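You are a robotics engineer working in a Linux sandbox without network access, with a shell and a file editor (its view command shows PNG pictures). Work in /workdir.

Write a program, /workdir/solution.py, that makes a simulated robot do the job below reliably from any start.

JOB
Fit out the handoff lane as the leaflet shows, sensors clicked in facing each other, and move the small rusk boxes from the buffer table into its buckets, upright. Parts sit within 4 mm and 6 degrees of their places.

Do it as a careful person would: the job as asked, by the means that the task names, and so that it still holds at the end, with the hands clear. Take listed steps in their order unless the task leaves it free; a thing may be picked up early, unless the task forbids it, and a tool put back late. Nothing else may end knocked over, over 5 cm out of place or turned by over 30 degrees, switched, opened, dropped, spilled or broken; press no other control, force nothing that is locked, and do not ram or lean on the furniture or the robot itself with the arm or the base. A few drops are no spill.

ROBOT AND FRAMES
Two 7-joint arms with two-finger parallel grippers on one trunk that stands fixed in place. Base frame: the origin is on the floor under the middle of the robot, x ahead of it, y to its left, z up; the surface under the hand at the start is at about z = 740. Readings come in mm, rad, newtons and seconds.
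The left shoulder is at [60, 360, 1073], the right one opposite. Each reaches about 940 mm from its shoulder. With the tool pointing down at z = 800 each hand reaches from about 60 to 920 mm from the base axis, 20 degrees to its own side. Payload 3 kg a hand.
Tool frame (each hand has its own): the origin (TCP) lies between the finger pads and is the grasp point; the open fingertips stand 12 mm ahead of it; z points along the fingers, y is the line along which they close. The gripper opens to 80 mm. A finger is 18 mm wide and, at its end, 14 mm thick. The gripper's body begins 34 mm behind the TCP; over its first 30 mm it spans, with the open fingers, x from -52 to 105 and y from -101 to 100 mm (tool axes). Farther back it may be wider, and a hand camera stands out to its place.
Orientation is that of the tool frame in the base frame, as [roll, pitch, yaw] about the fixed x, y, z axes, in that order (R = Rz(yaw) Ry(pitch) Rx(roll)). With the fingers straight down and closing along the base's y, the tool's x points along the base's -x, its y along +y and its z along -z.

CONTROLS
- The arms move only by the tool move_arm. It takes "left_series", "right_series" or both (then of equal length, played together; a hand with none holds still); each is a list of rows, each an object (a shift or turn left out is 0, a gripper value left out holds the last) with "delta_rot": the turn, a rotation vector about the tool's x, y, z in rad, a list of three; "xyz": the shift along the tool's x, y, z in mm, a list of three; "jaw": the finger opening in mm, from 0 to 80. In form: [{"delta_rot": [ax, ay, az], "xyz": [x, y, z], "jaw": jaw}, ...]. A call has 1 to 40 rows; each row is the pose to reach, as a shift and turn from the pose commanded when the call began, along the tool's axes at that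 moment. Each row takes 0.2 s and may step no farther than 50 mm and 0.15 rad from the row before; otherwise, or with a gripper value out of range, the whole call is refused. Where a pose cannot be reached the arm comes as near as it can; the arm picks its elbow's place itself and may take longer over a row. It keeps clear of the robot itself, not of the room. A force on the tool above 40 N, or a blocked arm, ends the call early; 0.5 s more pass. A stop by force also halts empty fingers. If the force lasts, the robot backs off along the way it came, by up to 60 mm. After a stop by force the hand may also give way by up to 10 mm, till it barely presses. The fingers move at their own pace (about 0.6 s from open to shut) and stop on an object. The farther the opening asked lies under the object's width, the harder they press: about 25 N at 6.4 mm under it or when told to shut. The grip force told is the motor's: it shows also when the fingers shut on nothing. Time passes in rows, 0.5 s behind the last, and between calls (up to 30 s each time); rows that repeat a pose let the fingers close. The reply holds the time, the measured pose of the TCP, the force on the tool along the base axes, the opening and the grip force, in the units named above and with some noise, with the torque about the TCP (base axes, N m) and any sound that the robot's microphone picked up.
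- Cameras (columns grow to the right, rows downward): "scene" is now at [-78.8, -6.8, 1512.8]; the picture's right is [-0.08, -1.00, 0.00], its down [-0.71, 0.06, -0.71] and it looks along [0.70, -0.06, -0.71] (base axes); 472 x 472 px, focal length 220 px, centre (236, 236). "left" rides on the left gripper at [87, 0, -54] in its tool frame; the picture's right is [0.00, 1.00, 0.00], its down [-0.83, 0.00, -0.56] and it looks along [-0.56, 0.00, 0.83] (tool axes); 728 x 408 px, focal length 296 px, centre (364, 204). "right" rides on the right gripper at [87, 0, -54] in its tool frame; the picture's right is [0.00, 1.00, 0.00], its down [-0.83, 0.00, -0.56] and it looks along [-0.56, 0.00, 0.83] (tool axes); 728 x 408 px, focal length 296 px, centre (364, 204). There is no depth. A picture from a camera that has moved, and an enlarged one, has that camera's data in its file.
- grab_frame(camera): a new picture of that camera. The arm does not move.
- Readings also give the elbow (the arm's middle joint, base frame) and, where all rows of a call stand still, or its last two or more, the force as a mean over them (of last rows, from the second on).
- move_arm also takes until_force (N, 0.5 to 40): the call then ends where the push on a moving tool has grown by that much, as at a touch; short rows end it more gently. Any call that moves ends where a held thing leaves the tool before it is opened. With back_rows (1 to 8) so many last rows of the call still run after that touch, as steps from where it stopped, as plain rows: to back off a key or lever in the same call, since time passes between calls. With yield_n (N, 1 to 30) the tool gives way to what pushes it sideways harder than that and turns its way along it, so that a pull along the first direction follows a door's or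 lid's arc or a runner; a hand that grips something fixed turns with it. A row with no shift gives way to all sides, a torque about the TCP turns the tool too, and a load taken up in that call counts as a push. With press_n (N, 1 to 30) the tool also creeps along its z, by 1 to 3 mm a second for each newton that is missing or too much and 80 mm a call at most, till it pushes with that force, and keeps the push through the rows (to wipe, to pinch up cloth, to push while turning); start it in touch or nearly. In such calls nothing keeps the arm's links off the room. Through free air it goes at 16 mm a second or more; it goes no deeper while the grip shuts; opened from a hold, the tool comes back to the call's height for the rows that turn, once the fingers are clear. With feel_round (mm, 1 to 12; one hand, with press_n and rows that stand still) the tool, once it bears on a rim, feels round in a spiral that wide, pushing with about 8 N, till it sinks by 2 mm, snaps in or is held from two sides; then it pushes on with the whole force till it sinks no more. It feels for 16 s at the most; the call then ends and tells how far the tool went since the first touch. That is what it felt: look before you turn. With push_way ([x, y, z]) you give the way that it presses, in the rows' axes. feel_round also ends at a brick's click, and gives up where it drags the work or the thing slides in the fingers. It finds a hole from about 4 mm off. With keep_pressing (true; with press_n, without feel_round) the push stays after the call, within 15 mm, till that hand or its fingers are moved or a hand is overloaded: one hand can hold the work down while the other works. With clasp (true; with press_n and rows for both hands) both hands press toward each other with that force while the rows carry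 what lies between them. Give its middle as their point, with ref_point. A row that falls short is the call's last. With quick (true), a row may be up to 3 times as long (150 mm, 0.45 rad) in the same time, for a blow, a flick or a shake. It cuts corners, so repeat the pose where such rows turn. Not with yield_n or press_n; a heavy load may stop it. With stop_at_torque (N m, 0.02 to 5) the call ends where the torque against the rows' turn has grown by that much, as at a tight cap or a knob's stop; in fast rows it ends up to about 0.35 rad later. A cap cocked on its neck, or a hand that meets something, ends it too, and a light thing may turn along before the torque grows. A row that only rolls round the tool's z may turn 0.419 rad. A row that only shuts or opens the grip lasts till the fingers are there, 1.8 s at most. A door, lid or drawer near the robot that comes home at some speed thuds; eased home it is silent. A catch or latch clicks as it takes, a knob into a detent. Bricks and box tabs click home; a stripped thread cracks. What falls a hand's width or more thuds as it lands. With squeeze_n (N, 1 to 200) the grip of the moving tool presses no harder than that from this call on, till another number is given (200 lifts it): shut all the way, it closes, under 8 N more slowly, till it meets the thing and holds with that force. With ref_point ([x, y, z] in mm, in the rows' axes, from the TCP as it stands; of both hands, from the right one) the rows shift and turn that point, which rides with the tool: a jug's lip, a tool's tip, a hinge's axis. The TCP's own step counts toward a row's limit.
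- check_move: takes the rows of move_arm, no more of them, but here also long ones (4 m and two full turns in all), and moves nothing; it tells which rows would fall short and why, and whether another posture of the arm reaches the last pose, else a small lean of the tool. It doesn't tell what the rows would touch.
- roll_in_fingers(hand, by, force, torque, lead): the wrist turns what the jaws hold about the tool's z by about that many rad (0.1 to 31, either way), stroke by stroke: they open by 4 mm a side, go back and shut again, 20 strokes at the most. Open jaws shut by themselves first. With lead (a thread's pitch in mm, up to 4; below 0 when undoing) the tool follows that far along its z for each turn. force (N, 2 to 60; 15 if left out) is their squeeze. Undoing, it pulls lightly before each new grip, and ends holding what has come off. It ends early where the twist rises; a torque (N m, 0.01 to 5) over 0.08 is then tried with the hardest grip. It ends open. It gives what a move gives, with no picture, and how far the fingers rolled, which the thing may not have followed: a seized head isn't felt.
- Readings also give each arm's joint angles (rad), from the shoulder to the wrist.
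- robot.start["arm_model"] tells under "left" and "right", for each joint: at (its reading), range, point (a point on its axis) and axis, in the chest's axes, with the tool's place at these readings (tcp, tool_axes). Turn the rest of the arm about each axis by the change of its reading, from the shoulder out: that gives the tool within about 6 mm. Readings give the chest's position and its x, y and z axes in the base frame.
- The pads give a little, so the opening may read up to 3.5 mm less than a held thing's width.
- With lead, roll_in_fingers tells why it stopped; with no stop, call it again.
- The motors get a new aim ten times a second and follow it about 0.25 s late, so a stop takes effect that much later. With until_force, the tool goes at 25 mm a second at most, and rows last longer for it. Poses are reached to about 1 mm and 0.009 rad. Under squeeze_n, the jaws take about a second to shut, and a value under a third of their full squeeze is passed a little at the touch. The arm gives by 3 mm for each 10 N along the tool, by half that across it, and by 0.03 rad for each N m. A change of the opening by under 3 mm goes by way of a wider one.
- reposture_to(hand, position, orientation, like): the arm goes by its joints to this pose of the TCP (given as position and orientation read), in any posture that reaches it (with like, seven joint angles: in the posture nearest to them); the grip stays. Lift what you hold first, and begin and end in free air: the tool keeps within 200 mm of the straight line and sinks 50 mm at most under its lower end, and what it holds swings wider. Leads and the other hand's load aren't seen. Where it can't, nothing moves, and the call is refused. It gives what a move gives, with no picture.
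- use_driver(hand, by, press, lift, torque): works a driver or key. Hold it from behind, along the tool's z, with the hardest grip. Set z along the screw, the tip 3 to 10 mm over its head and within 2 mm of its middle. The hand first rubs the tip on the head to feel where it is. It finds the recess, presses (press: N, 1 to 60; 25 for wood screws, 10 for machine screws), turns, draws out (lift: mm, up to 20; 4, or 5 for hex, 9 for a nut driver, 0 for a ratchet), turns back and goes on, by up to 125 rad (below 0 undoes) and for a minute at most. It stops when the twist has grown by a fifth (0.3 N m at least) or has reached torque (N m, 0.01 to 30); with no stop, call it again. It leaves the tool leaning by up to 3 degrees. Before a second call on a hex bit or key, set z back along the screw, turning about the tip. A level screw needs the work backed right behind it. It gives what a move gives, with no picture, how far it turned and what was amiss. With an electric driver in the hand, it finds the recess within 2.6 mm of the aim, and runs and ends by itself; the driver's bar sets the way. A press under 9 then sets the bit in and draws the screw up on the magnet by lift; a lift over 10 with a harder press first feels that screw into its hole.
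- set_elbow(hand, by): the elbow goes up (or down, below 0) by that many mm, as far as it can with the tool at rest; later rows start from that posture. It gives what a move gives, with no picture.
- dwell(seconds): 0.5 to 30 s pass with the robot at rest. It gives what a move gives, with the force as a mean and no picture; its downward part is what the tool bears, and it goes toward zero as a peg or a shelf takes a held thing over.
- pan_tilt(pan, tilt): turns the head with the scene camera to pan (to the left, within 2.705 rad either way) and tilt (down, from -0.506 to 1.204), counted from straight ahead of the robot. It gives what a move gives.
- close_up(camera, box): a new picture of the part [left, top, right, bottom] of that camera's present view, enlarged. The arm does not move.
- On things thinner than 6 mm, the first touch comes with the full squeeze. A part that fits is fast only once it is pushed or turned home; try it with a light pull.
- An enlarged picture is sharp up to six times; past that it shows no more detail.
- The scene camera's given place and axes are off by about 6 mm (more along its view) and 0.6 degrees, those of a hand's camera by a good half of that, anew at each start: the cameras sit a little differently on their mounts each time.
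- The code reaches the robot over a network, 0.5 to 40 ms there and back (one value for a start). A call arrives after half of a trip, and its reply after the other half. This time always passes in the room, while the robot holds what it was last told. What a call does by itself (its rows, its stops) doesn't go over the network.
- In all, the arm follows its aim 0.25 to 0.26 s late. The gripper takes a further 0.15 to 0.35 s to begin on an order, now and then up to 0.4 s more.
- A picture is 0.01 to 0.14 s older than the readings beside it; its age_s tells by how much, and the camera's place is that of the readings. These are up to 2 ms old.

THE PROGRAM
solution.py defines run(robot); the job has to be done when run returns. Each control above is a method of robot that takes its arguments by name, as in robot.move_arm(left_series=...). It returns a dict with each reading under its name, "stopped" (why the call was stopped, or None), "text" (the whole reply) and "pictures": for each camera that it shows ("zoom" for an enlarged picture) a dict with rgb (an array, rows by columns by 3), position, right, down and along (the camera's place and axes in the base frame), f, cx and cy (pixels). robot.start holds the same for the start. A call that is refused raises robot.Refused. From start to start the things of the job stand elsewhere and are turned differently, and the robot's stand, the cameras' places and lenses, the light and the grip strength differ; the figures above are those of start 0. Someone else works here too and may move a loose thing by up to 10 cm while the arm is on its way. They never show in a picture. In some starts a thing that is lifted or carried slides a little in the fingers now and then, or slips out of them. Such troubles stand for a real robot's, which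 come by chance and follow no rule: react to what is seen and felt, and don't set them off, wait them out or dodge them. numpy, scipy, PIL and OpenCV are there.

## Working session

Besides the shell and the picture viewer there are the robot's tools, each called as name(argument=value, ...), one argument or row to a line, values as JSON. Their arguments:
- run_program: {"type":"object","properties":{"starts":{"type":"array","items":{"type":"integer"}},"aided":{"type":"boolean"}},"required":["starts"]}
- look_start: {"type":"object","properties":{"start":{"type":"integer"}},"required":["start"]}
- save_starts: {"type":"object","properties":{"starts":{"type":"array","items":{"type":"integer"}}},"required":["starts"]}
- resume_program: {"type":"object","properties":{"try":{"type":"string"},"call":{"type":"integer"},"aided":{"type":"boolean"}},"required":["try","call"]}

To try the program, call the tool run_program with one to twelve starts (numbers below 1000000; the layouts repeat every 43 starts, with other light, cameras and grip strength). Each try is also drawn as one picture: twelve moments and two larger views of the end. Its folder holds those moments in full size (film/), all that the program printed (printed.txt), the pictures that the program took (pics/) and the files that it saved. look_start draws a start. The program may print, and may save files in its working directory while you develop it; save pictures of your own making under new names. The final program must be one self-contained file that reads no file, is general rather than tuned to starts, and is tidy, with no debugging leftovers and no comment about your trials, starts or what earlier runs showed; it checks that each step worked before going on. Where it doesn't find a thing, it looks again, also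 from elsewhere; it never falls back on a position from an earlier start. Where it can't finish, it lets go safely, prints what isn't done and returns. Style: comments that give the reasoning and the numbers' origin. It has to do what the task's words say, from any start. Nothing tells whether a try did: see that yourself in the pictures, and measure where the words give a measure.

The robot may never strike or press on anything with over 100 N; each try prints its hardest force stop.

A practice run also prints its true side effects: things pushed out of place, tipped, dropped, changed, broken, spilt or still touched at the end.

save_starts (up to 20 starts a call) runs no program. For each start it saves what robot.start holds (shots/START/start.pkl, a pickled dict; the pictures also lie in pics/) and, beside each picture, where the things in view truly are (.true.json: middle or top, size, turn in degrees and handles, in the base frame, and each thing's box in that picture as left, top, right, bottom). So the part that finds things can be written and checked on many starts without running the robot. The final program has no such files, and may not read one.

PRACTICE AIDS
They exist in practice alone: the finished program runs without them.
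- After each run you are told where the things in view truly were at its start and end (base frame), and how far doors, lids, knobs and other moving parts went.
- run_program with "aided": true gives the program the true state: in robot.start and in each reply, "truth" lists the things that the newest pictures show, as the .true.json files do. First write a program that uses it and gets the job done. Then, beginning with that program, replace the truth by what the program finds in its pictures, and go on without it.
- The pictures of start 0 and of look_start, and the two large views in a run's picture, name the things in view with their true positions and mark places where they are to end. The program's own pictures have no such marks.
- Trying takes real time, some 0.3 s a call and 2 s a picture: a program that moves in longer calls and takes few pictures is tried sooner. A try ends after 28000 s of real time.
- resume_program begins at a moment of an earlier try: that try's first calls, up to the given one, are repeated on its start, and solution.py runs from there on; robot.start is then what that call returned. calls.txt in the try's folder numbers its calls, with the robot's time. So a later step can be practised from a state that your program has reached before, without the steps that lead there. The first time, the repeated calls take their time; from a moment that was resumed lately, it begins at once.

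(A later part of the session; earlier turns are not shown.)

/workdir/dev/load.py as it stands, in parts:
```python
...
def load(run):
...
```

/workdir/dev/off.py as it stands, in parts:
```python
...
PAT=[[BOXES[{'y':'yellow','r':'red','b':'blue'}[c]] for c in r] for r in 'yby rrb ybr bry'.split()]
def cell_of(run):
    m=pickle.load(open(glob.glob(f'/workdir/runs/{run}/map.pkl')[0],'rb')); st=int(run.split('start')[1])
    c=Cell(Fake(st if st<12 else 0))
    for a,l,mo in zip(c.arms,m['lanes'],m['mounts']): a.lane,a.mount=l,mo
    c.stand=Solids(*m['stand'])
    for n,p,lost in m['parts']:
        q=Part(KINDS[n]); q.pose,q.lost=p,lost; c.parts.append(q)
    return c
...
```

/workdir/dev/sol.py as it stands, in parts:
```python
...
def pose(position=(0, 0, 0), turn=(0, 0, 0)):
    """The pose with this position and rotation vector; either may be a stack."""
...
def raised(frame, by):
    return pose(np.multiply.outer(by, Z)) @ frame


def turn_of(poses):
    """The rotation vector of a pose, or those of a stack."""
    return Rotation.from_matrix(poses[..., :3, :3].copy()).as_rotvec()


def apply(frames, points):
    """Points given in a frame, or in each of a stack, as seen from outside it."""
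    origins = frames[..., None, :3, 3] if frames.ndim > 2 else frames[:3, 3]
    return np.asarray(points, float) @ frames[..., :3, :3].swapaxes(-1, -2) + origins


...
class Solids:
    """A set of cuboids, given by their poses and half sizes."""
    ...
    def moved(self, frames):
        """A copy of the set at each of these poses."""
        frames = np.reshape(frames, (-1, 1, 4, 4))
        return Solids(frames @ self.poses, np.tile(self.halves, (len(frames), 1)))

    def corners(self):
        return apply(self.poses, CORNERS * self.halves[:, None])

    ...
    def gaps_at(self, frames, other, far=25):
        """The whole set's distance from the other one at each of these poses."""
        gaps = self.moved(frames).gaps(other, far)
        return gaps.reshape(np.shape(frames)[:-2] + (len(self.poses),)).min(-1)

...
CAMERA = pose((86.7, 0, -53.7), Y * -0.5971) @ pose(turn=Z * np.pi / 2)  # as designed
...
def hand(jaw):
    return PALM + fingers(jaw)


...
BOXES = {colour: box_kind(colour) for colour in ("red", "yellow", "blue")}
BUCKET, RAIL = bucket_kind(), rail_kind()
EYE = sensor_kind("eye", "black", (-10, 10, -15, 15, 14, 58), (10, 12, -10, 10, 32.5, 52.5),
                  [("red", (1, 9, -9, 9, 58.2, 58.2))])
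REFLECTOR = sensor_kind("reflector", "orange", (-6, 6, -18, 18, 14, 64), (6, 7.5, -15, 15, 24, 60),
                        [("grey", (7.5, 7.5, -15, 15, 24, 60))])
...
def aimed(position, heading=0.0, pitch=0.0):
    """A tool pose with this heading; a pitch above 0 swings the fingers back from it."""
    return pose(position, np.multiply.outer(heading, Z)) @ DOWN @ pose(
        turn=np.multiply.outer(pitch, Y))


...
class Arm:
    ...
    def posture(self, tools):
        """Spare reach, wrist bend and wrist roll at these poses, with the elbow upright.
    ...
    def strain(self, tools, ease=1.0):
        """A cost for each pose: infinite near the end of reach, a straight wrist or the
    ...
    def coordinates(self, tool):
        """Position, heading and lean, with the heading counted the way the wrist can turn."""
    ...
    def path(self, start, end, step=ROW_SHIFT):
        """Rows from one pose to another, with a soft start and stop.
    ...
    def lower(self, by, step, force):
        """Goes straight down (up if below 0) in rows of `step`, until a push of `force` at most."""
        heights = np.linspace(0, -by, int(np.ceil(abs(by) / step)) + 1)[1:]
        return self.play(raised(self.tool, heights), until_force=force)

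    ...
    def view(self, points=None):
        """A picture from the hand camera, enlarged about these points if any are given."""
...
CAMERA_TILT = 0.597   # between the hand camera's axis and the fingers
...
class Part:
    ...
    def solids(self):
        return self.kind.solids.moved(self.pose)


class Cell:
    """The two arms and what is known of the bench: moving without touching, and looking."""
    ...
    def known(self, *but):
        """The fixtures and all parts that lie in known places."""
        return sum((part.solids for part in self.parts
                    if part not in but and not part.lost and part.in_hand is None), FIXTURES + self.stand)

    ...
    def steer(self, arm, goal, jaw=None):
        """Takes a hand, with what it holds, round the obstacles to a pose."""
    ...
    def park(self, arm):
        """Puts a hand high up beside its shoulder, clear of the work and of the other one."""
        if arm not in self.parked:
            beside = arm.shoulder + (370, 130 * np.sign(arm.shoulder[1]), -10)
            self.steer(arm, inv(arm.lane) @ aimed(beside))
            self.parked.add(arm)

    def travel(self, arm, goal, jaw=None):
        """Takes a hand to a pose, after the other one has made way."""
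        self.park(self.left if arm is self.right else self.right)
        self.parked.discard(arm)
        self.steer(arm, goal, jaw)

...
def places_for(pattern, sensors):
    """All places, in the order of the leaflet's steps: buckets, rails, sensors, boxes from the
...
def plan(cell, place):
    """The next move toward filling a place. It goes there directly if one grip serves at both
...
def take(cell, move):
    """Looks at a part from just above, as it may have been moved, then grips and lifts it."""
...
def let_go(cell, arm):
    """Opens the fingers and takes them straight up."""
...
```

```bash
cd /workdir && cat dev/build.py dev/rec.py dev/x4.py dev/x3.py dev/off.py dev/fits.py dev/load.py dev/mont.py
```

```text
"""build.py [tail files...] : src/*.py (+ dev tails) -> solution.py"""
import sys,glob
txt=''.join(open(f).read() for f in sorted(glob.glob('/workdir/src/*.py')))
open('/workdir/dev/sol.py','w').write(txt)
for t in sys.argv[1:]: txt+='\n\n'+open(t).read()
open('/workdir/solution.py','w').write(txt)
import pickle as _pk, time as _tm, traceback as _tb
np.set_printoptions(suppress=True, precision=2, floatmode="fixed", sign=" ", linewidth=200)
class Recorder:
    def __init__(s, robot):
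        s.r = robot; s.start = robot.start; s.Refused = robot.Refused
        s.log = [('start', {}, s.strip(robot.start))]
    def strip(s, o):
        o = dict(o); o['pictures'] = {k: {a: b for a, b in p.items() if a != 'rgb'} for k, p in o.get('pictures', {}).items()}
        return o
    def __getattr__(s, name):
        def call(**kw):
            try: o = getattr(s.r, name)(**kw)
            except s.r.Refused as e:
                print('REFUSED', name, e); raise
            s.log.append((name, kw, s.strip(o))); return o
        return call
    def note(s, **kw): s.log[-1][2].setdefault('note', {}).update(kw)
    def dump(s): _pk.dump(s.log, open('log.pkl', 'wb'))
_R = None
def _wrap(name, show):
    f = globals()[name]
    def g(*a, **k):
        r = f(*a, **k); show(r, *a, **k); return r
    globals()[name] = g
def _n(): return '[%d]' % (len(_R.log) - 1)
def _plan(m, cell, place):
    g = m.part.kind.grips[m.grip]
    print(_n(), '==', place.name, m.arm.side, m.part.kind.name, 'from', m.part.pose[:3, 3].round(), 'to', m.goal[:3, 3].round(), 'cost %.1f w %.0f lean %.0f' % (m.cost, m.part.kind.widths[m.grip], np.degrees(lean_of(m.part.pose @ g))), g[:3, 3].round())
_wrap('plan', _plan)
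def _fit(r, kind, guess, views, spread, others, pivot=None):
    if len(views) == 1:
        P = pose(apply(guess, kind.middle)) if pivot is None else pivot
        d = inv(P) @ r[0] @ inv(guess) @ P
        print('    ', _n(), 'fit', 'hand' if pivot is not None else '    ', kind.name, 'ev %.2f' % r[1], d[:3, 3], turn_of(d) * 1e3)
        _R.note(**{'fit%d' % len(_R.log[-1][2].get('note', {})): (kind.name, guess, r[0], r[1], views[0].camera)})
_wrap('fit', _fit)
_play = Arm.play
def _playp(s, tools, jaw=None, **o):
    ok = _play(s, tools, jaw, **o)
    txt = [l for l in s.readings['text'].split('\n') if not l.startswith(('left', 'right', 'time', 'chest', 'head'))]
    if o or txt or not ok or jaw == 0:
        print('    ', _n(), o, 'err', s.tool[:3, 3] - tools[-1][:3, 3], 'F', s.force.round(1), 'jaw', s.jaw, s.readings['stopped'] or '', txt or '')
    return ok
Arm.play = _playp
_trim = Arm.trim
def _trimp(s, tool, point):
    n = len(_R.log); _trim(s, tool, point)
    print('    ', _n(), 'trim', len(_R.log) - n, apply(s.tool, point) - apply(tool, point), turn_of(s.tool @ inv(tool)) * 1e3)
Arm.trim = _trimp
def run(robot):
    global _R
    robot = _R = Recorder(robot)
    try:
        cell, places = prepare(robot)
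        _pk.dump(dict(lanes=[a.lane for a in cell.arms], mounts=[a.mount for a in cell.arms], stand=(cell.stand.poses, cell.stand.halves),
                      parts=[(p.kind.name, p.pose, p.lost) for p in cell.parts]), open('map.pkl', 'wb'))
        work(cell, places)
    except Exception:
        _tb.print_exc()
    print('cpu', _tm.process_time())
    robot.dump()
def run(robot):
    robot = Recorder(robot)
    out = {}
    try:
        t0 = _tm.process_time()
        cell = Cell(robot)
        find_lane(cell)
        for arm in cell.arms:
            find_sockets(cell, arm); calibrate(cell, arm)
            print(arm.side, arm.lane[:3, 3], 'yaw', turn_of(arm.lane)[2] * 1e3, 'mount', (inv(CAMERA) @ arm.mount)[:3, 3], turn_of(inv(CAMERA) @ arm.mount) * 1e3, 'cpu %.0f' % (_tm.process_time() - t0))
        pattern, sensors = read_leaflet(cell)
        print(' '.join(''.join(k.name[0] for k in r) for r in pattern), [k.name for k in sensors], cell.stand.poses[0, :3, 3])
        cell.parts = [Part(k) for k in [BUCKET] * 4 + [RAIL] * 2 + list(sensors) + sum(pattern, [])]
        map_parts(cell)
        for p in cell.parts:
            if p.lost: print('LOST', p.kind.name)
            elif 'box' not in p.kind.name: print(p.kind.name, p.pose[:3, 3], np.degrees(turn_of(p.pose)[2]).round())
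        print('cpu %.0f' % (_tm.process_time() - t0))
        _pk.dump(dict(lanes=[a.lane for a in cell.arms], mounts=[a.mount for a in cell.arms], stand=(cell.stand.poses, cell.stand.halves),
                      parts=[(p.kind.name, p.pose, p.lost) for p in cell.parts]), open('map.pkl', 'wb'))
    except Exception:
        _tb.print_exc()
    robot.dump()
import sys; sys.path.insert(0,'/workdir/dev')
from load import *
class Fake:
    def __init__(s,st): s.start=pickle.load(open(f'/workdir/shots/{st}/start.pkl','rb'))
KINDS={k.name:k for k in [BUCKET,RAIL,EYE,REFLECTOR,*BOXES.values()]}
PAT=[[BOXES[{'y':'yellow','r':'red','b':'blue'}[c]] for c in r] for r in 'yby rrb ybr bry'.split()]
def cell_of(run):
    m=pickle.load(open(glob.glob(f'/workdir/runs/{run}/map.pkl')[0],'rb')); st=int(run.split('start')[1])
    c=Cell(Fake(st if st<12 else 0))
    for a,l,mo in zip(c.arms,m['lanes'],m['mounts']): a.lane,a.mount=l,mo
    c.stand=Solids(*m['stand'])
    for n,p,lost in m['parts']:
        q=Part(KINDS[n]); q.pose,q.lost=p,lost; c.parts.append(q)
    return c
def simulate(c,verbose=True):
    out=[]
    for place in places_for(PAT,(EYE,REFLECTOR)):
        for k in range(5):
            t0=time.time()
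            try: m=plan(c,place)
            except Trouble as e: print('  !!',place.name,e); break
            g=m.part.kind.grips[m.grip]; a,b=m.part.pose@g,m.goal@g; w=m.part.kind.widths[m.grip]
            gp=[hand(w+OPENING).gaps_at(t,c.known(m.part)) for t in (a,b)]
            direct=norm(m.goal[:2,3]-place.pose[:2,3])<1
            if verbose or not direct or m.cost>7: print('  %-20s %s %-10s cost %.1f w %2.0f at'%(place.name,m.arm.side[0],'' if direct else 'STAGE '+m.part.kind.name,m.cost,w),g[:3,3].round(),'lean %.0f head %.0f>%.0f gaps %.1f %.1f fall %.0f  %.1fs'%(np.degrees(lean_of(a)),np.degrees(m.arm.coordinates(a)[3]),np.degrees(m.arm.coordinates(b)[3]),*gp,(m.goal[2,3]-place.pose[2,3])*direct,time.time()-t0))
            m.part.pose=m.goal
            if direct: m.part.pose=place.pose; m.part.place=place; break
if __name__=='__main__':
    for r in sys.argv[2:]:
        c=cell_of(r); print(r,c.left.lane[:2,3].round()); simulate(c,int(sys.argv[1]))
def views_of(run,c,lo=0,hi=10**6,wide=True):
    log,E=load(run)
    out=[]
    for e in E:
        if e['side'] in('left','right') and lo<=e['call']<=hi and (not wide or e['p']['f']<400):
            a=c.arms[e['side']=='right']; v=mkview(e,a.lane,a.mount); v.call=e['call']; v.file=e['p']['file']; out.append(v)
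    return out
def show(kind,at,V,n=6,k=4,half=50,others=NOTHING):
    ims=[]
    for v in V:
        u=v.pixels(apply(at,kind.middle)[None])[0]
        if v.inside(u,10):
            pts=apply(at,kind.edges[:,0]); pts=pts[v.shows(pts,kind.solids.moved(at)+others)]
            im=cv2.copyMakeBorder(draw(v,pts,k=k,r=1),*[half*k]*4,0); a,b=(u*k).astype(int); ims.append(im[b:b+2*half*k,a:a+2*half*k])
    return ims[:n]
"""fits.py run call... : overlay of guess (red) and fit (green)"""
import sys; sys.path.insert(0,'/workdir/dev')
from off import *
def fitviews(run):
    log,E=load(run); out=[]
    m=pickle.load(open(glob.glob(f'/workdir/runs/{run}/map.pkl')[0],'rb'))
    for e in E:
        for k,n in e['note'].items():
            if k.startswith('fit'):
                i=e['side']=='right'; out.append((e['call'],KINDS[n[0]],n[1],n[2],n[3],(e,m['lanes'][i],m['mounts'][i])))
    return out
def overlay(v,kind,poses,k=1,cols=((0,255,0),(0,0,255),(255,255,0))):
    im=None
    for at,col in zip(poses,cols):
        pts=apply(at,kind.edges[:,0]); pts=pts[v.shows(pts,kind.solids.moved(at))]; im=draw(v,pts,col,im,k,1.0)
    return im
if __name__=='__main__':
    F=fitviews(sys.argv[1]); calls=list(map(int,sys.argv[2:])); ims=[]
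    for call,kind,g,at,ev,src in F:
        if call in calls:
            im=overlay(mkview(*src),kind,(at,g)); cv2.putText(im,'%d %s %.2f'%(call,kind.name,ev),(3,14),0,.5,(0,255,255)); ims.append(im)
    grid(ims,2,1.1)
import sys,time,pickle,glob,json,os; sys.path.insert(0,'/workdir/dev')
from sol import *
np.set_printoptions(suppress=True,precision=2,linewidth=200)
def load(run):
    d=glob.glob(f'/workdir/runs/{run}')[0]; log=pickle.load(open(d+'/log.pkl','rb'))
    files=[f for f in sorted(glob.glob(d+'/pics/*.png'),key=lambda f:int(os.path.basename(f).split('_')[0])) if '/000_' not in f]
    k=0; last=log[0][2]; out=[]
    for i,(name,kw,o) in enumerate(log[1:],1):
        if 'left_position' in o: last=o
        for cam,p in o['pictures'].items():
            p=dict(p); p['file']=files[k] if k<len(files) else None; k+=1
            out.append(dict(p=p,side=kw.get('camera'),reading=last,note=o.get('note',{}),call=i))
    return log,out
def tool_of(r,side): return pose(r[side+'_position'],Rotation.from_euler('xyz',r[side+'_orientation']).as_rotvec())
def mkview(e,lane,mount=CAMERA):
    p=e['p']
    if 'rgb' not in p: p['rgb']=cv2.imread(p['file'])[...,::-1].copy()
    tool=inv(lane)@tool_of(e['reading'],e['side'])
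    v=View(p,tool@mount,fingers(e['reading'][e['side']+'_grip_width']).moved(tool)); v.tool=tool; return v
def draw(v,pts,col=(0,255,0),im=None,k=1,r=1):
    if im is None: im=cv2.resize(v.rgb[...,::-1].astype(np.uint8),None,fx=k,fy=k,interpolation=cv2.INTER_CUBIC)
    for u in (v.pixels(pts)+0.5)*k-0.5:
        if np.all(abs(u)<5000): cv2.circle(im,(int(u[0]*16),int(u[1]*16)),int(16*r),col,-1,cv2.LINE_AA,4)
    return im
def grid(ims,cols,sc=1,out='/tmp/m1.png'):
    ims=[cv2.resize(i,None,fx=sc,fy=sc,interpolation=cv2.INTER_AREA if sc<1 else cv2.INTER_CUBIC) for i in ims]
    H=max(i.shape[0] for i in ims);W=max(i.shape[1] for i in ims)
    M=np.zeros((-(-len(ims)//cols)*H,cols*W,3),np.uint8)
    for k,i in enumerate(ims): M[k//cols*H:k//cols*H+i.shape[0],k%cols*W:k%cols*W+i.shape[1]]=i
    cv2.imwrite(out,M)
def truth(start):
    out={}
    for f in glob.glob(f'/workdir/shots/{start}/pics/*.true.json'):
        for t in json.load(open(f))['things']: out[tuple(t['centre'])]=t
    return list(out.values())
def calib(E):
    e=E[0]; lane=e['note']['lane']; v=mkview(e,lane)
    c=[rectangles([v],(x-40,x+40,y-40,y+40),SOCKET_Z,(17,10.8),'black',1,3) for x,y in SOCKETS]
    a,b=c[0][0][1][:3,3],c[1][0][1][:3,3]
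    lane=lane@pose((a+b)/2,Z*np.arctan2(b[0]-a[0],a[1]-b[1]))@pose((-SOCKET_X,0,-SOCKET_Z))
    V=[mkview(e,lane) for e in E if e['note'].get('tag') in('lane','cal','calz')]
    def ff(views): return lambda x:[inv(v.tool@CAMERA@pose(x[4:7],x[7:10]))@pose(x[:3],Z*x[3]) for v in views]
    x=np.zeros(10)
    for k,sp in enumerate((1,0.3,0.1)):
        use=[v for v in V if v.focal<400 or k>0]
        for v,F in zip(use,ff(use)(x)): v.camera=inv(F)
        ed=[LANE_EDGES[v.shows(LANE_EDGES[:,0],FIXTURES)] for v in use]
        keep=[i for i,q in enumerate(ed) if len(q)>5]; use=[use[i] for i in keep]; ed=[ed[i] for i in keep]
        x,ag=align(use,ed,ff(use),x,sp*np.array([4,4,0.3,0.02,4,4,5,.008,.008,.008]))
    return lane@pose(x[:3],Z*x[3]),CAMERA@pose(x[4:7],x[7:10])
import sys,cv2,numpy as np
# usage: mont.py out cols scale flip files...
out,cols,sc,flip=sys.argv[1],int(sys.argv[2]),float(sys.argv[3]),int(sys.argv[4])
ims=[cv2.imread(f) for f in sys.argv[5:]]
ims=[cv2.resize(i[::-1,::-1] if flip else i,None,fx=sc,fy=sc,interpolation=cv2.INTER_AREA if sc<1 else cv2.INTER_CUBIC) for i in ims]
H=max(i.shape[0] for i in ims);W=max(i.shape[1] for i in ims)
rows=(len(ims)+cols-1)//cols
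M=np.zeros((rows*H,cols*W,3),np.uint8)
for k,i in enumerate(ims):
    i=i.copy(); cv2.putText(i,'/'.join(sys.argv[5+k].split('/')[-3:])[-34:],(3,12),0,0.4,(0,255,255),1)
    M[k//cols*H:k//cols*H+i.shape[0],k%cols*W:k%cols*W+i.shape[1]]=i
cv2.imwrite(out,M)
```

View /workdir/start0/pics/000_scene.png

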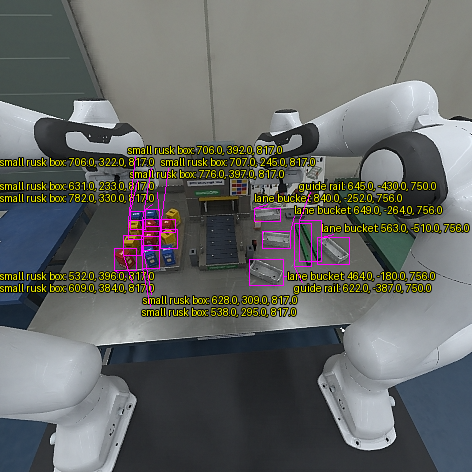

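```bash
cd /workdir && ls runs/013_start0 runs/013_start0/film; tail -60 runs/013_start0/printed.txt | cut -c1-260; tail -32 runs/013_start0/calls.txt | cut -c1-200
```

```text
runs/013_start0:
calls.txt
film
film.png
log.pkl
map.pkl
pics
printed.txt
solution.py

runs/013_start0/film:
00_0s.png
01_17s.png
02_36s.png
03_59s.png
04_91s.png
05_117s.png
06_152s.png
07_180s.png
08_214s.png
09_255s.png
10_300s.png
11_355s.png
     [138] {'until_force': 15.0} err [-0.10 -0.50 -0.20] F [ 0.50 -0.40 -1.30] jaw 3.6  
     [142] fit hand bucket ev 0.65 [-0.05  0.66 -0.32] [-3.74  1.06  0.51]
     [143] trim 0 [-0.08  0.57 -0.13] [-2.09  3.97  2.91]
     [144] {'until_force': 5.0} err [ 0.30 -0.10  1.07] F [-0.60  0.80 -0.10] jaw 3.6  
     [146] {'until_force': 15.0} err [-0.10  0.10  0.20] F [ 0.70  0.10 -0.20] jaw 26.4  
     [149] fit      bucket ev 0.69 [ 0.05  0.44  0.51] [-5.73  2.13  3.64]
[149] == left rail right rail from [ -43.00 -387.00  740.00] to [   0.00   87.00  814.00] cost 5.1 w 16 lean 0 [ 20.00   0.00  20.00]
     [152] fit      rail ev 0.78 [ 0.29 -0.13 -0.07] [-0.45 -0.36 -1.31]
     [152] fit      rail ev 0.79 [ 0.65 -0.05 -0.05] [-0.01 -0.06 -4.09]
     [154] {'until_force': 5.0} err [ 0.10 -0.20  0.92] F [-0.40  0.20  0.60] jaw 24.4  
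     [155] {} err [ 0.00  0.00  0.10] F [ 0.60  0.50  0.20] jaw 15.2  
     [156] {'until_force': 15.0} err [ 0.60  0.90 -0.20] F [ 0.20  0.60 -1.30] jaw 15.2  
     [159] fit hand rail ev 0.73 [-0.39 -0.29 -0.47] [ 0.30 -5.36 -3.23]
     [161] trim 1 [-0.23 -0.00 -0.49] [ 2.40  1.39 -3.28]
     [162] {'until_force': 5.0} err [ 0.90 -0.30 11.11] F [ 2.30  0.80 -2.40] jaw 15.2 stopped in row 7 (right hand): the force on the tool changed by as much as was asked; the commanded pose now lies on the row's line, as far along as the tool got ["stopped i
     [165] fit hand rail ev 0.75 [-0.00  0.01  0.02] [ 0.01  1.13 -1.17]
     [167] trim 1 [ 0.03  0.53 -0.46] [ 2.40  3.51 -2.11]
     [168] {'until_force': 5.0} err [ 0.20 -0.60  1.24] F [ 1.70  1.00  0.10] jaw 15.2 stopped in row 10 (right hand): the force on the tool changed by as much as was asked; the commanded pose now lies on the row's line, as far along as the tool got ["stopped 
     [170] {'until_force': 15.0} err [-0.00 -0.10  0.40] F [-0.20  0.20  0.70] jaw 33.6  
     [173] fit      rail ev 0.78 [-1.25 -0.19 -0.02] [ 0.21 -4.37 -1.82]
[173] == right rail right rail from [ -20.00 -430.00  740.00] to [  0.00 -87.00 814.00] cost 3.5 w 16 lean 0 [-20.00   0.00  20.00]
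     [175] fit      rail ev 0.80 [ 0.72 -0.21 -0.17] [ 0.01  0.35  0.34]
     [177] {'until_force': 5.0} err [ 0.40 -0.00  1.06] F [ 0.90  0.10  0.80] jaw 31.5  
     [178] {} err [ 0.00  0.00  0.00] F [-0.80  0.00  0.30] jaw 15.5  
     [179] {'until_force': 15.0} err [-0.40  0.00 -0.40] F [ 0.70  0.30 -1.30] jaw 15.5  
     [182] fit hand rail ev 0.71 [-0.04  0.12 -0.25] [-0.07  5.10  0.85]
     [184] trim 1 [ 0.43  0.24 -0.36] [ 2.22  2.29  2.78]
     [185] {'until_force': 5.0} err [-0.20  0.30  0.94] F [-0.60  0.10 -1.20] jaw 15.5  
     [187] {'until_force': 15.0} err [-0.10  0.20 -0.50] F [ 0.20 -0.20  1.10] jaw 35.1  
     [190] fit      rail ev 0.72 [ 0.31  0.31 -0.31] [-0.50 -0.88  2.16]
[190] == eye left eye from [ -63.00 -148.00  740.00] to [-117.00  122.00  806.00] cost 4.0 w 30 lean 8 [ 10.00   0.00  52.00]
     [193] fit      eye ev 0.49 [ 0.08 -0.92 -0.13] [-0.91  0.28  7.37]
     [195] {'until_force': 5.0} err [-0.50 -0.20  0.29] F [-0.30 -0.70 -0.30] jaw 44.2  
     [196] {} err [ 0.90 -0.10  0.30] F [-0.30 -0.10 -0.40] jaw 29.7  
     [197] {'until_force': 15.0} err [-0.10  0.20  0.00] F [-0.20 -0.40  0.50] jaw 29.7  
     [201] fit hand eye ev 0.75 [-3.14  0.60  2.61] [-6.95 24.10  3.90]
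     [203] trim 1 [ 0.43 -0.20  0.01] [-3.48  0.87  2.13]
     [204] {'until_force': 5.0} err [-0.80 -0.20 12.21] F [ 1.00 -0.10  0.60] jaw 29.7 stopped in row 6 (left hand): the force on the tool changed by as much as was asked; the commanded pose now lies on the row's line, as far along as the tool got ["stopped in
     [207] fit hand eye ev 0.73 [ 0.13 -0.00  0.30] [-1.01 -9.74 -0.03]
     [210] trim 2 [ 0.19  0.30  0.35] [ 0.79 -2.13  1.87]
     [211] {'until_force': 5.0} err [-0.00  0.10 11.75] F [-1.60  0.10 -0.10] jaw 29.3 stopped in row 5 (left hand): the force on the tool changed by as much as was asked; the commanded pose now lies on the row's line, as far along as the tool got ["stopped in
     [212] {'press_n': 18} err [ 0.70 -0.80 -0.50] F [-2.30 -2.00 16.80] jaw 29.5  
     [215] fit hand eye ev 0.81 [ 1.23  0.24 -1.07] [10.19 -6.47  2.36]
     [217] trim 1 [-0.17  0.31 -0.26] [-2.68 -3.84  0.28]
     [218] {'until_force': 5.0} err [ 0.40 -0.10 12.64] F [-0.10 -0.10 -0.10] jaw 29.5 stopped in row 6 (left hand): the force on the tool changed by as much as was asked; the commanded pose now lies on the row's line, as far along as the tool got ["stopped in
the eye does not go in
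Traceback (most recent call last):
  File "solution.py", line 1434, in run
    work(cell, places)
    ~~~~^^^^^^^^^^^^^^
  File "solution.py", line 1366, in work
    fill(cell, place)
    ~~~~^^^^^^^^^^^^^
  File "solution.py", line 1339, in fill
    set_down(cell, move.arm, move.goal, place if direct else None)
    ~~~~~~~~^^^^^^^^^^^^^^^^^^^^^^^^^^^^^^^^^^^^^^^^^^^^^^^^^^^^^^
  File "solution.py", line 1322, in set_down
    raise Trouble("the %s does not go in" % part.kind.name)
<run_path>.Trouble: the eye does not go in
cpu 45.822486022
188 309.0 s move_arm
189 311.0 s move_arm
190 311.0 s grab_frame
191 315.2 s move_arm
192 319.8 s move_arm
193 319.8 s grab_frame
194 321.5 s move_arm
195 324.4 s move_arm
196 326.1 s move_arm
197 327.4 s move_arm
198 329.1 s move_arm
199 331.4 s move_arm
200 332.8 s move_arm
201 332.8 s close_up
202 334.4 s move_arm
203 335.6 s move_arm
204 337.3 s move_arm
205 338.3 s move_arm
206 339.6 s move_arm
207 339.7 s close_up
208 341.3 s move_arm
209 342.4 s move_arm
210 343.6 s move_arm
211 345.2 s move_arm
212 347.0 s move_arm
213 347.9 s move_arm
214 349.3 s move_arm
215 349.3 s close_up
216 350.9 s move_arm
217 352.1 s move_arm
218 353.8 s move_arm
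219 354.8 s move_arm
```

```bash
cd /workdir && python dev/fits.py 013_start0 193 201 207 215 && ls runs/013_start0/pics | tail -12
```

```text
213_zoom.json
213_zoom.png
221_right.json
221_right.png
225_left.json
225_left.png
233_zoom.json
233_zoom.png
240_zoom.json
240_zoom.png
248_zoom.json
248_zoom.png
```

View /tmp/m1.png

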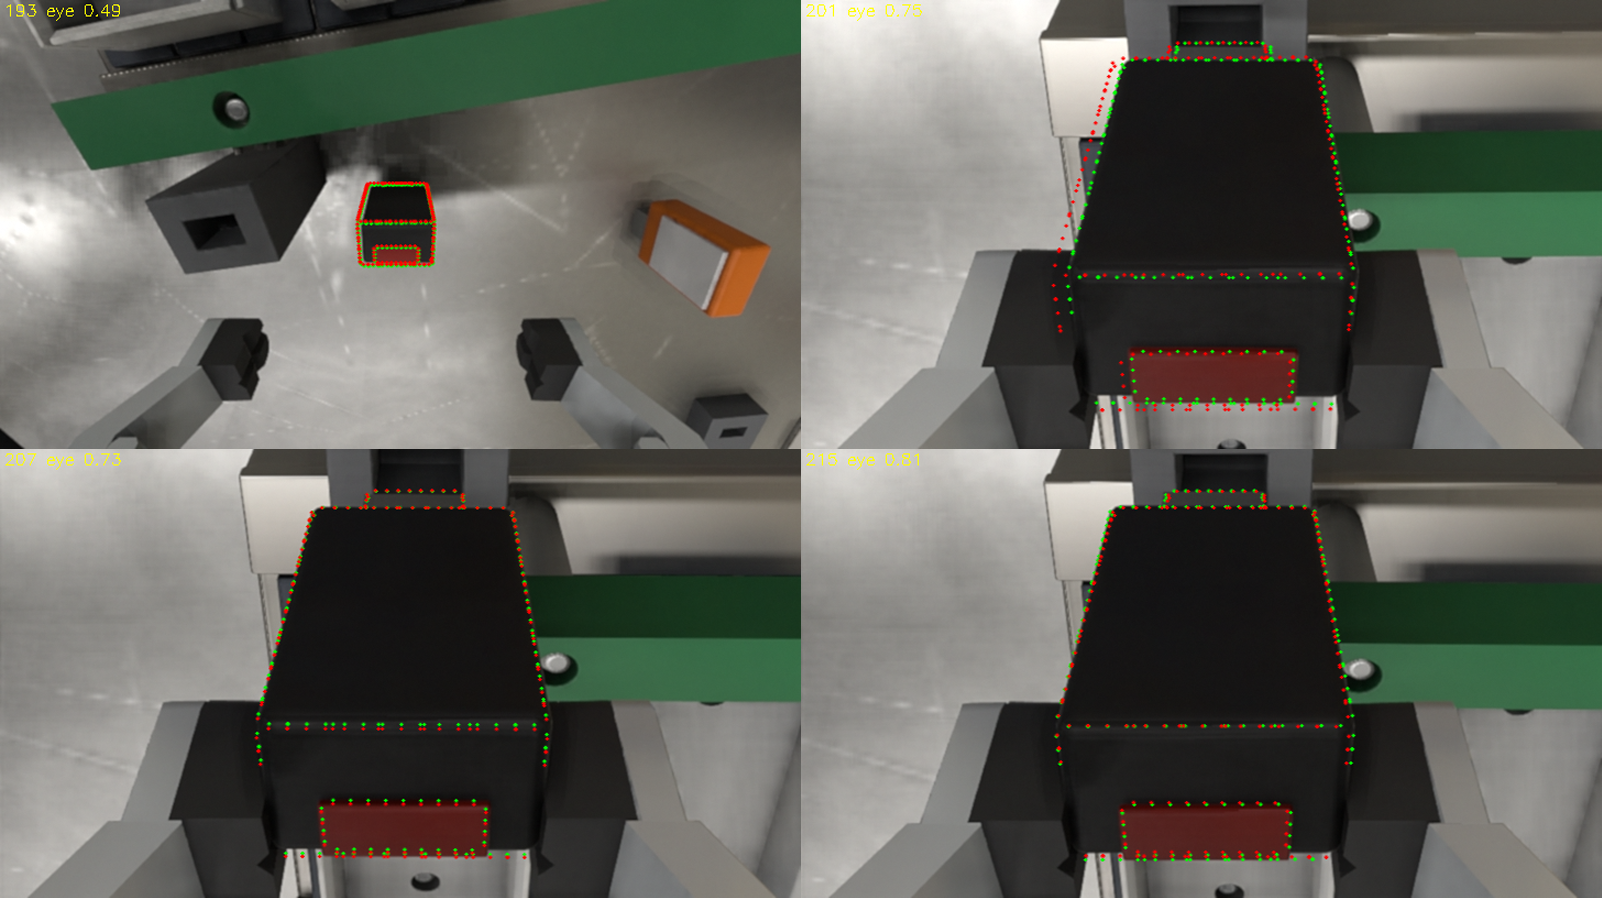

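```bash
cd /workdir && cat > dev/build.py <<'EOF'
"""build.py [--resume run call] [tail files...] : src/*.py (+ dev tails) -> solution.py"""
import sys,glob,pickle,base64,zlib
txt=''.join(open(f).read() for f in sorted(glob.glob('/workdir/src/*.py')))
open('/workdir/dev/sol.py','w').write(txt)
args=sys.argv[1:]; snap=None
if args[:1]==['--resume']:
    run,call=args[1],int(args[2]); args=args[3:]
    snaps=pickle.load(open(f'/workdir/runs/{run}/snaps.pkl','rb'))
    k=max(c for c in snaps if c<=call); print('snapshot of call',k)
    snap=dict(snaps[k]); snap['start']=pickle.load(open(f'/workdir/runs/{run}/log.pkl','rb'))[0][2]; snap['call']=call
if args: txt+='\n\n_SNAP=%r\n'%(base64.b64encode(zlib.compress(pickle.dumps(snap))).decode() if snap else None)
for t in args: txt+='\n\n'+open(t).read()
open('/workdir/solution.py','w').write(txt)
EOF
cat > dev/rec.py <<'EOF'
import pickle as _pk, time as _tm, traceback as _tb, base64 as _b64, zlib as _zl
np.set_printoptions(suppress=True, precision=2, floatmode="fixed", sign=" ", linewidth=200)
_SNAP = _pk.loads(_zl.decompress(_b64.b64decode(_SNAP))) if _SNAP else None
_KINDS = {k.name: k for k in [BUCKET, RAIL, EYE, REFLECTOR, *BOXES.values()]}
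class Recorder:
    def __init__(s, robot):
        s.r = robot; s.start = dict(robot.start); s.Refused = robot.Refused; s.snaps = {}; s.first = 0; s.t0 = _tm.time()
        if _SNAP:
            s.start = {**_SNAP['start'], **s.start, 'pictures': {k: dict(p, rgb=np.zeros((408, 728, 3))) for k, p in _SNAP['start']['pictures'].items()}}
            s.first = _SNAP['call']
        s.log = [('start', {}, s.strip(s.start))] + [('skipped', {}, {'pictures': {}})] * s.first
    def strip(s, o):
        o = dict(o); o['pictures'] = {k: {a: b for a, b in p.items() if a != 'rgb'} for k, p in o.get('pictures', {}).items()}
        return o
    def __getattr__(s, name):
        def call(**kw):
            try: o = getattr(s.r, name)(**kw)
            except s.r.Refused as e:
                print('REFUSED', name, e); raise
            s.log.append((name, kw, s.strip(o))); s.log[-1][2]['wall'] = _tm.time() - s.t0; return o
        return call
    def note(s, **kw): s.log[-1][2].setdefault('note', {}).update(kw)
    def snap(s, cell):
        s.snaps[len(s.log) - 1] = dict(lanes=[a.lane for a in cell.arms], mounts=[a.mount for a in cell.arms], stand=(cell.stand.poses, cell.stand.halves),
            parts=[(p.kind.name, p.pose, p.lost, p.place and p.place.name) for p in cell.parts], parked=[a in cell.parked for a in cell.arms])
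    def restore(s):
        c = Cell(s); m = _SNAP
        pat = [[BOXES[{'y': 'yellow', 'r': 'red', 'b': 'blue'}[q]] for q in r] for r in 'yby rrb ybr bry'.split()]
        places = places_for(pat, (EYE, REFLECTOR))
        for a, l, mo, pk in zip(c.arms, m['lanes'], m['mounts'], m['parked']):
            a.lane, a.mount = l, mo
            if pk: c.parked.add(a)
        c.stand = Solids(*m['stand'])
        for n, p, lost, pl in m['parts']:
            q = Part(_KINDS[n]); q.pose, q.lost = p, lost; q.place = {x.name: x for x in places}.get(pl); c.parts.append(q)
        return c, places
    def dump(s):
        _pk.dump(s.log, open('log.pkl', 'wb')); _pk.dump(s.snaps, open('snaps.pkl', 'wb'))
        if s.snaps:
            m = dict(s.snaps[min(s.snaps)]); m['parts'] = [p[:3] for p in m['parts']]; _pk.dump(m, open('map.pkl', 'wb'))
        print('cpu %.0f wall %.0f' % (_tm.process_time(), _tm.time() - s.t0))
EOF
python - <<'EOF'
import sys; sys.path.insert(0,'/workdir/dev')
from off import *
m=pickle.load(open('/workdir/runs/013_start0/map.pkl','rb'))
places=places_for(PAT,(EYE,REFLECTOR)); parts=[]
for (n,p,lost),pl in zip(m['parts'],places):
    done=n in('bucket','rail'); parts.append((n,pl.pose if done else p,lost,pl.name if done else None))
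m['parts']=parts; m['parked']=[True,False]
pickle.dump({190:m},open('/workdir/runs/013_start0/snaps.pkl','wb'))
for q in parts[4:8]: print(q[0],q[1][:3,3],turn_of(q[1]),q[3])
EOF
cat > dev/x5.py <<'EOF'
def run(robot):
    robot = Recorder(robot)
    try:
        cell, places = robot.restore(); robot.snap(cell)
        def shot(arm, pts, **k):
            arm.view(pts); robot.note(**k)
        for place in places[6:8]:
            move = plan(cell, place)
            arm = move.arm; other = cell.left if arm is cell.right else cell.right
            part = move.part; home = part.pose
            take(cell, move)
            side = np.sign(arm.shoulder[1])
            spot = np.array([-230, 60 * side, 960.])
            for k, turn in enumerate((0, 1, 2, 3)):
                # the part upright, its front toward the other camera first
                want = [pose(spot, Z * (-side * np.pi / 2 + turn * np.pi / 2)) @ inv(part.in_hand)]
                print(turn, arm.strain(np.array(want), 0.5), arm.coordinates(want[0]))
                if np.isinf(arm.strain(np.array(want), 0.5))[0]: continue
                cell.steer(arm, want[0])
                mid = apply(arm.tool @ part.in_hand, (0, 0, 30))
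                pts = part.kind.solids.moved(arm.tool @ part.in_hand).corners().reshape(-1, 3)
                shot(arm, pts, held=(arm.side, part.kind.name, part.in_hand))
                for slope in (1.45,):
                    # the other camera looks nearly level, from its own side
                    tool = aimed(mid, side * np.pi / 2, CAMERA_TILT - slope)
                    tool[:3, 3] -= tool[:3, :3] @ CAMERA[:3, 3]
                    tool[:3, 3] -= (tool @ CAMERA)[:3, 2] * 230
                    print('other', other.strain(tool[None], 0.5), hand(80).gaps_at(tool, hand(40).moved(arm.tool) + cell.known(), 100))
                    if abs(other.tool - tool)[:3, 3].max() > 15:
                        cell.steer(other, tool, 80); cell.parked.discard(other)
                    shot(other, pts, held=(arm.side, part.kind.name, part.in_hand))
            cell.park(other)
            # put it back
            cell.travel(arm, raised(home, 30) @ inv(part.in_hand))
            arm.lower(32, 3, 5); let_go(cell, arm); part.pose = home
    except Exception:
        _tb.print_exc()
    robot.dump()
EOF
python dev/build.py --resume 013_start0 190 dev/rec.py dev/x5.py
python - <<'EOF'
import sys; sys.path.insert(0,'/workdir/dev')
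from off import *
c=cell_of('013_start0')
for side,other in ((1,c.right),(-1,c.left)):
  for sl in (1.45,1.3):
    mid=np.array([-230,60*side,990.])
    tool = aimed(mid, side * np.pi / 2, CAMERA_TILT - sl)
    tool[:3, 3] -= tool[:3, :3] @ CAMERA[:3, 3]
    tool[:3, 3] -= (tool @ CAMERA)[:3, 2] * 230
    print(tool[:3,3],(tool@CAMERA)[:3,3],other.strain(tool[None],0.5),other.posture(tool[None]),[hand(80).gaps_at(tool,hand(40).moved(aimed(mid+(0,0,22),h)),100) for h in (0,1.57,3.14,-1.57)])
EOF
```

```text
rail [  0.  87. 814.] [0. 0. 0.] left rail
rail [  0. -87. 814.] [0. 0. 0.] right rail
eye [ -62.71 -147.95  739.9 ] [ 0.    0.   -1.73] None
reflector [  73.84 -186.38  739.81] [-0.  -0.   3.1] None
snapshot of call 190
[-230.    -70.85 1047.68] [-230.   -168.33 1017.69] [0.1] (array([128.19]), array([0.8]), array([1.95])) [np.float64(20.99999999999998), np.float64(26.96097106303001), np.float64(20.837573499695086), np.float64(63.88064007723991)]
[-230.    -60.76 1066.59] [-230.   -161.62 1051.5 ] [0.08] (array([141.22]), array([0.76]), array([1.69])) [np.float64(8.874291567665338), np.float64(26.938191395361116), np.float64(8.835510767467909), np.float64(54.12603418988434)]
[-230.     70.85 1047.68] [-230.    168.33 1017.69] [0.1] (array([127.97]), array([0.8]), array([-1.95])) [np.float64(20.99999999999998), np.float64(63.88064007723991), np.float64(20.837573499695072), np.float64(26.96097106303001)]
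[-230.     60.76 1066.59] [-230.    161.62 1051.5 ] [0.08] (array([141.01]), array([0.76]), array([-1.69])) [np.float64(8.874291567665338), np.float64(54.12603418988434), np.float64(8.83551076746788), np.float64(26.938191395361116)]
```

```bash
cd /workdir && sed -i 's/\[:3, 2\] \* 230/[:3, 2] * 250/' dev/x5.py && python dev/build.py --resume 013_start0 190 dev/rec.py dev/x5.py
```

```text
snapshot of call 190
```

resume_program(
  try="013_start0",
  call=190,
)

```text
start 0: the program ran to its end; ended at 373 s after 29 calls; force stops 0; side effects: none; picture: runs/014_start0/film.png
truly, at the start (base frame, mm): lane bucket middle [649.0, -264.0, 756.0], turned 75.0 degrees; lane bucket middle [464.0, -180.0, 756.0], turned 56.0 degrees; lane bucket middle [563.0, -510.0, 756.0], turned -156.0 degrees; lane bucket middle [840.0, -252.0, 756.0], turned 95.0 degrees; guide rail middle [622.0, -387.0, 750.0], turned -93.0 degrees; guide rail middle [645.0, -430.0, 750.0], turned -89.0 degrees; small rusk box middle [782.0, 330.0, 817.0], turned -91.0 degrees; small rusk box middle [532.0, 396.0, 817.0], turned 149.0 degrees; small rusk box middle [609.0, 384.0, 817.0], turned -96.0 degrees; small rusk box middle [631.0, 233.0, 817.0], turned 43.0 degrees; small rusk box middle [776.0, 397.0, 817.0], turned -91.0 degrees; small rusk box middle [707.0, 245.0, 817.0], turned -92.0 degrees; small rusk box middle [628.0, 309.0, 817.0], turned -93.0 degrees; small rusk box middle [706.0, 322.0, 817.0], turned 42.0 degrees; small rusk box middle [538.0, 295.0, 817.0], turned -67.0 degrees; small rusk box middle [706.0, 392.0, 817.0], turned -87.0 degrees
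truly, at the end (base frame, mm): lane bucket middle [548.0, 0.0, 796.0], turned 90.0 degrees; lane bucket middle [626.0, 0.0, 796.0], turned 90.0 degrees; lane bucket middle [782.0, 0.0, 796.0], turned 90.0 degrees; lane bucket middle [704.0, 0.0, 796.0], turned 90.0 degrees; guide rail middle [663.0, 88.0, 842.0], turned -90.0 degrees; small rusk box middle [782.0, 330.0, 817.0], turned -91.0 degrees; small rusk box middle [532.0, 396.0, 817.0], turned 149.0 degrees; small rusk box middle [609.0, 384.0, 817.0], turned -96.0 degrees; small rusk box middle [631.0, 233.0, 817.0], turned 43.0 degrees; small rusk box middle [776.0, 397.0, 817.0], turned -91.0 degrees; small rusk box middle [707.0, 245.0, 817.0], turned -92.0 degrees; small rusk box middle [628.0, 309.0, 817.0], turned -93.0 degrees; small rusk box middle [706.0, 322.0, 817.0], turned 42.0 degrees; small rusk box middle [538.0, 295.0, 817.0], turned -67.0 degrees; small rusk box middle [706.0, 392.0, 817.0], turned -87.0 degrees; small rusk box middle [539.0, 221.0, 817.0], turned -80.0 degrees
0 [ 0.04] [-230.29   50.18 1013.19   -1.58   -0.00    0.13]
other [ 0.10] 67.96868043256609
1 [ 0.03] [-220.18   59.71 1013.19   -0.01   -0.00    0.13]
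other [ 0.10] 33.498533381803554
2 [ inf] [-229.71   69.82 1013.19    1.57   -0.00    0.13]
3 [ 0.12] [-239.82   60.29 1013.19   -3.15   -0.00    0.13]
other [ 0.10] 34.136028152188786
Traceback (most recent call last):
  File "solution.py", line 1432, in run
    take(cell, move)
    ~~~~^^^^^^^^^^^^
  File "solution.py", line 1252, in take
    raise Trouble("a part is not where it was")
<run_path>.Trouble: a part is not where it was
cpu 8 wall 100
```

```bash
cd /workdir; ls runs/014_start0/pics/*.png | tail -12; python dev/mont.py /tmp/m1.png 3 0.8 1 $(ls runs/014_start0/pics/*.png | grep -v 000_ | tail -9)
```

```text
runs/014_start0/pics/222_right.png
runs/014_start0/pics/226_left.png
runs/014_start0/pics/233_zoom.png
runs/014_start0/pics/236_zoom.png
runs/014_start0/pics/238_zoom.png
runs/014_start0/pics/239_zoom.png
runs/014_start0/pics/241_zoom.png
runs/014_start0/pics/242_zoom.png
runs/014_start0/pics/255_right.png
```

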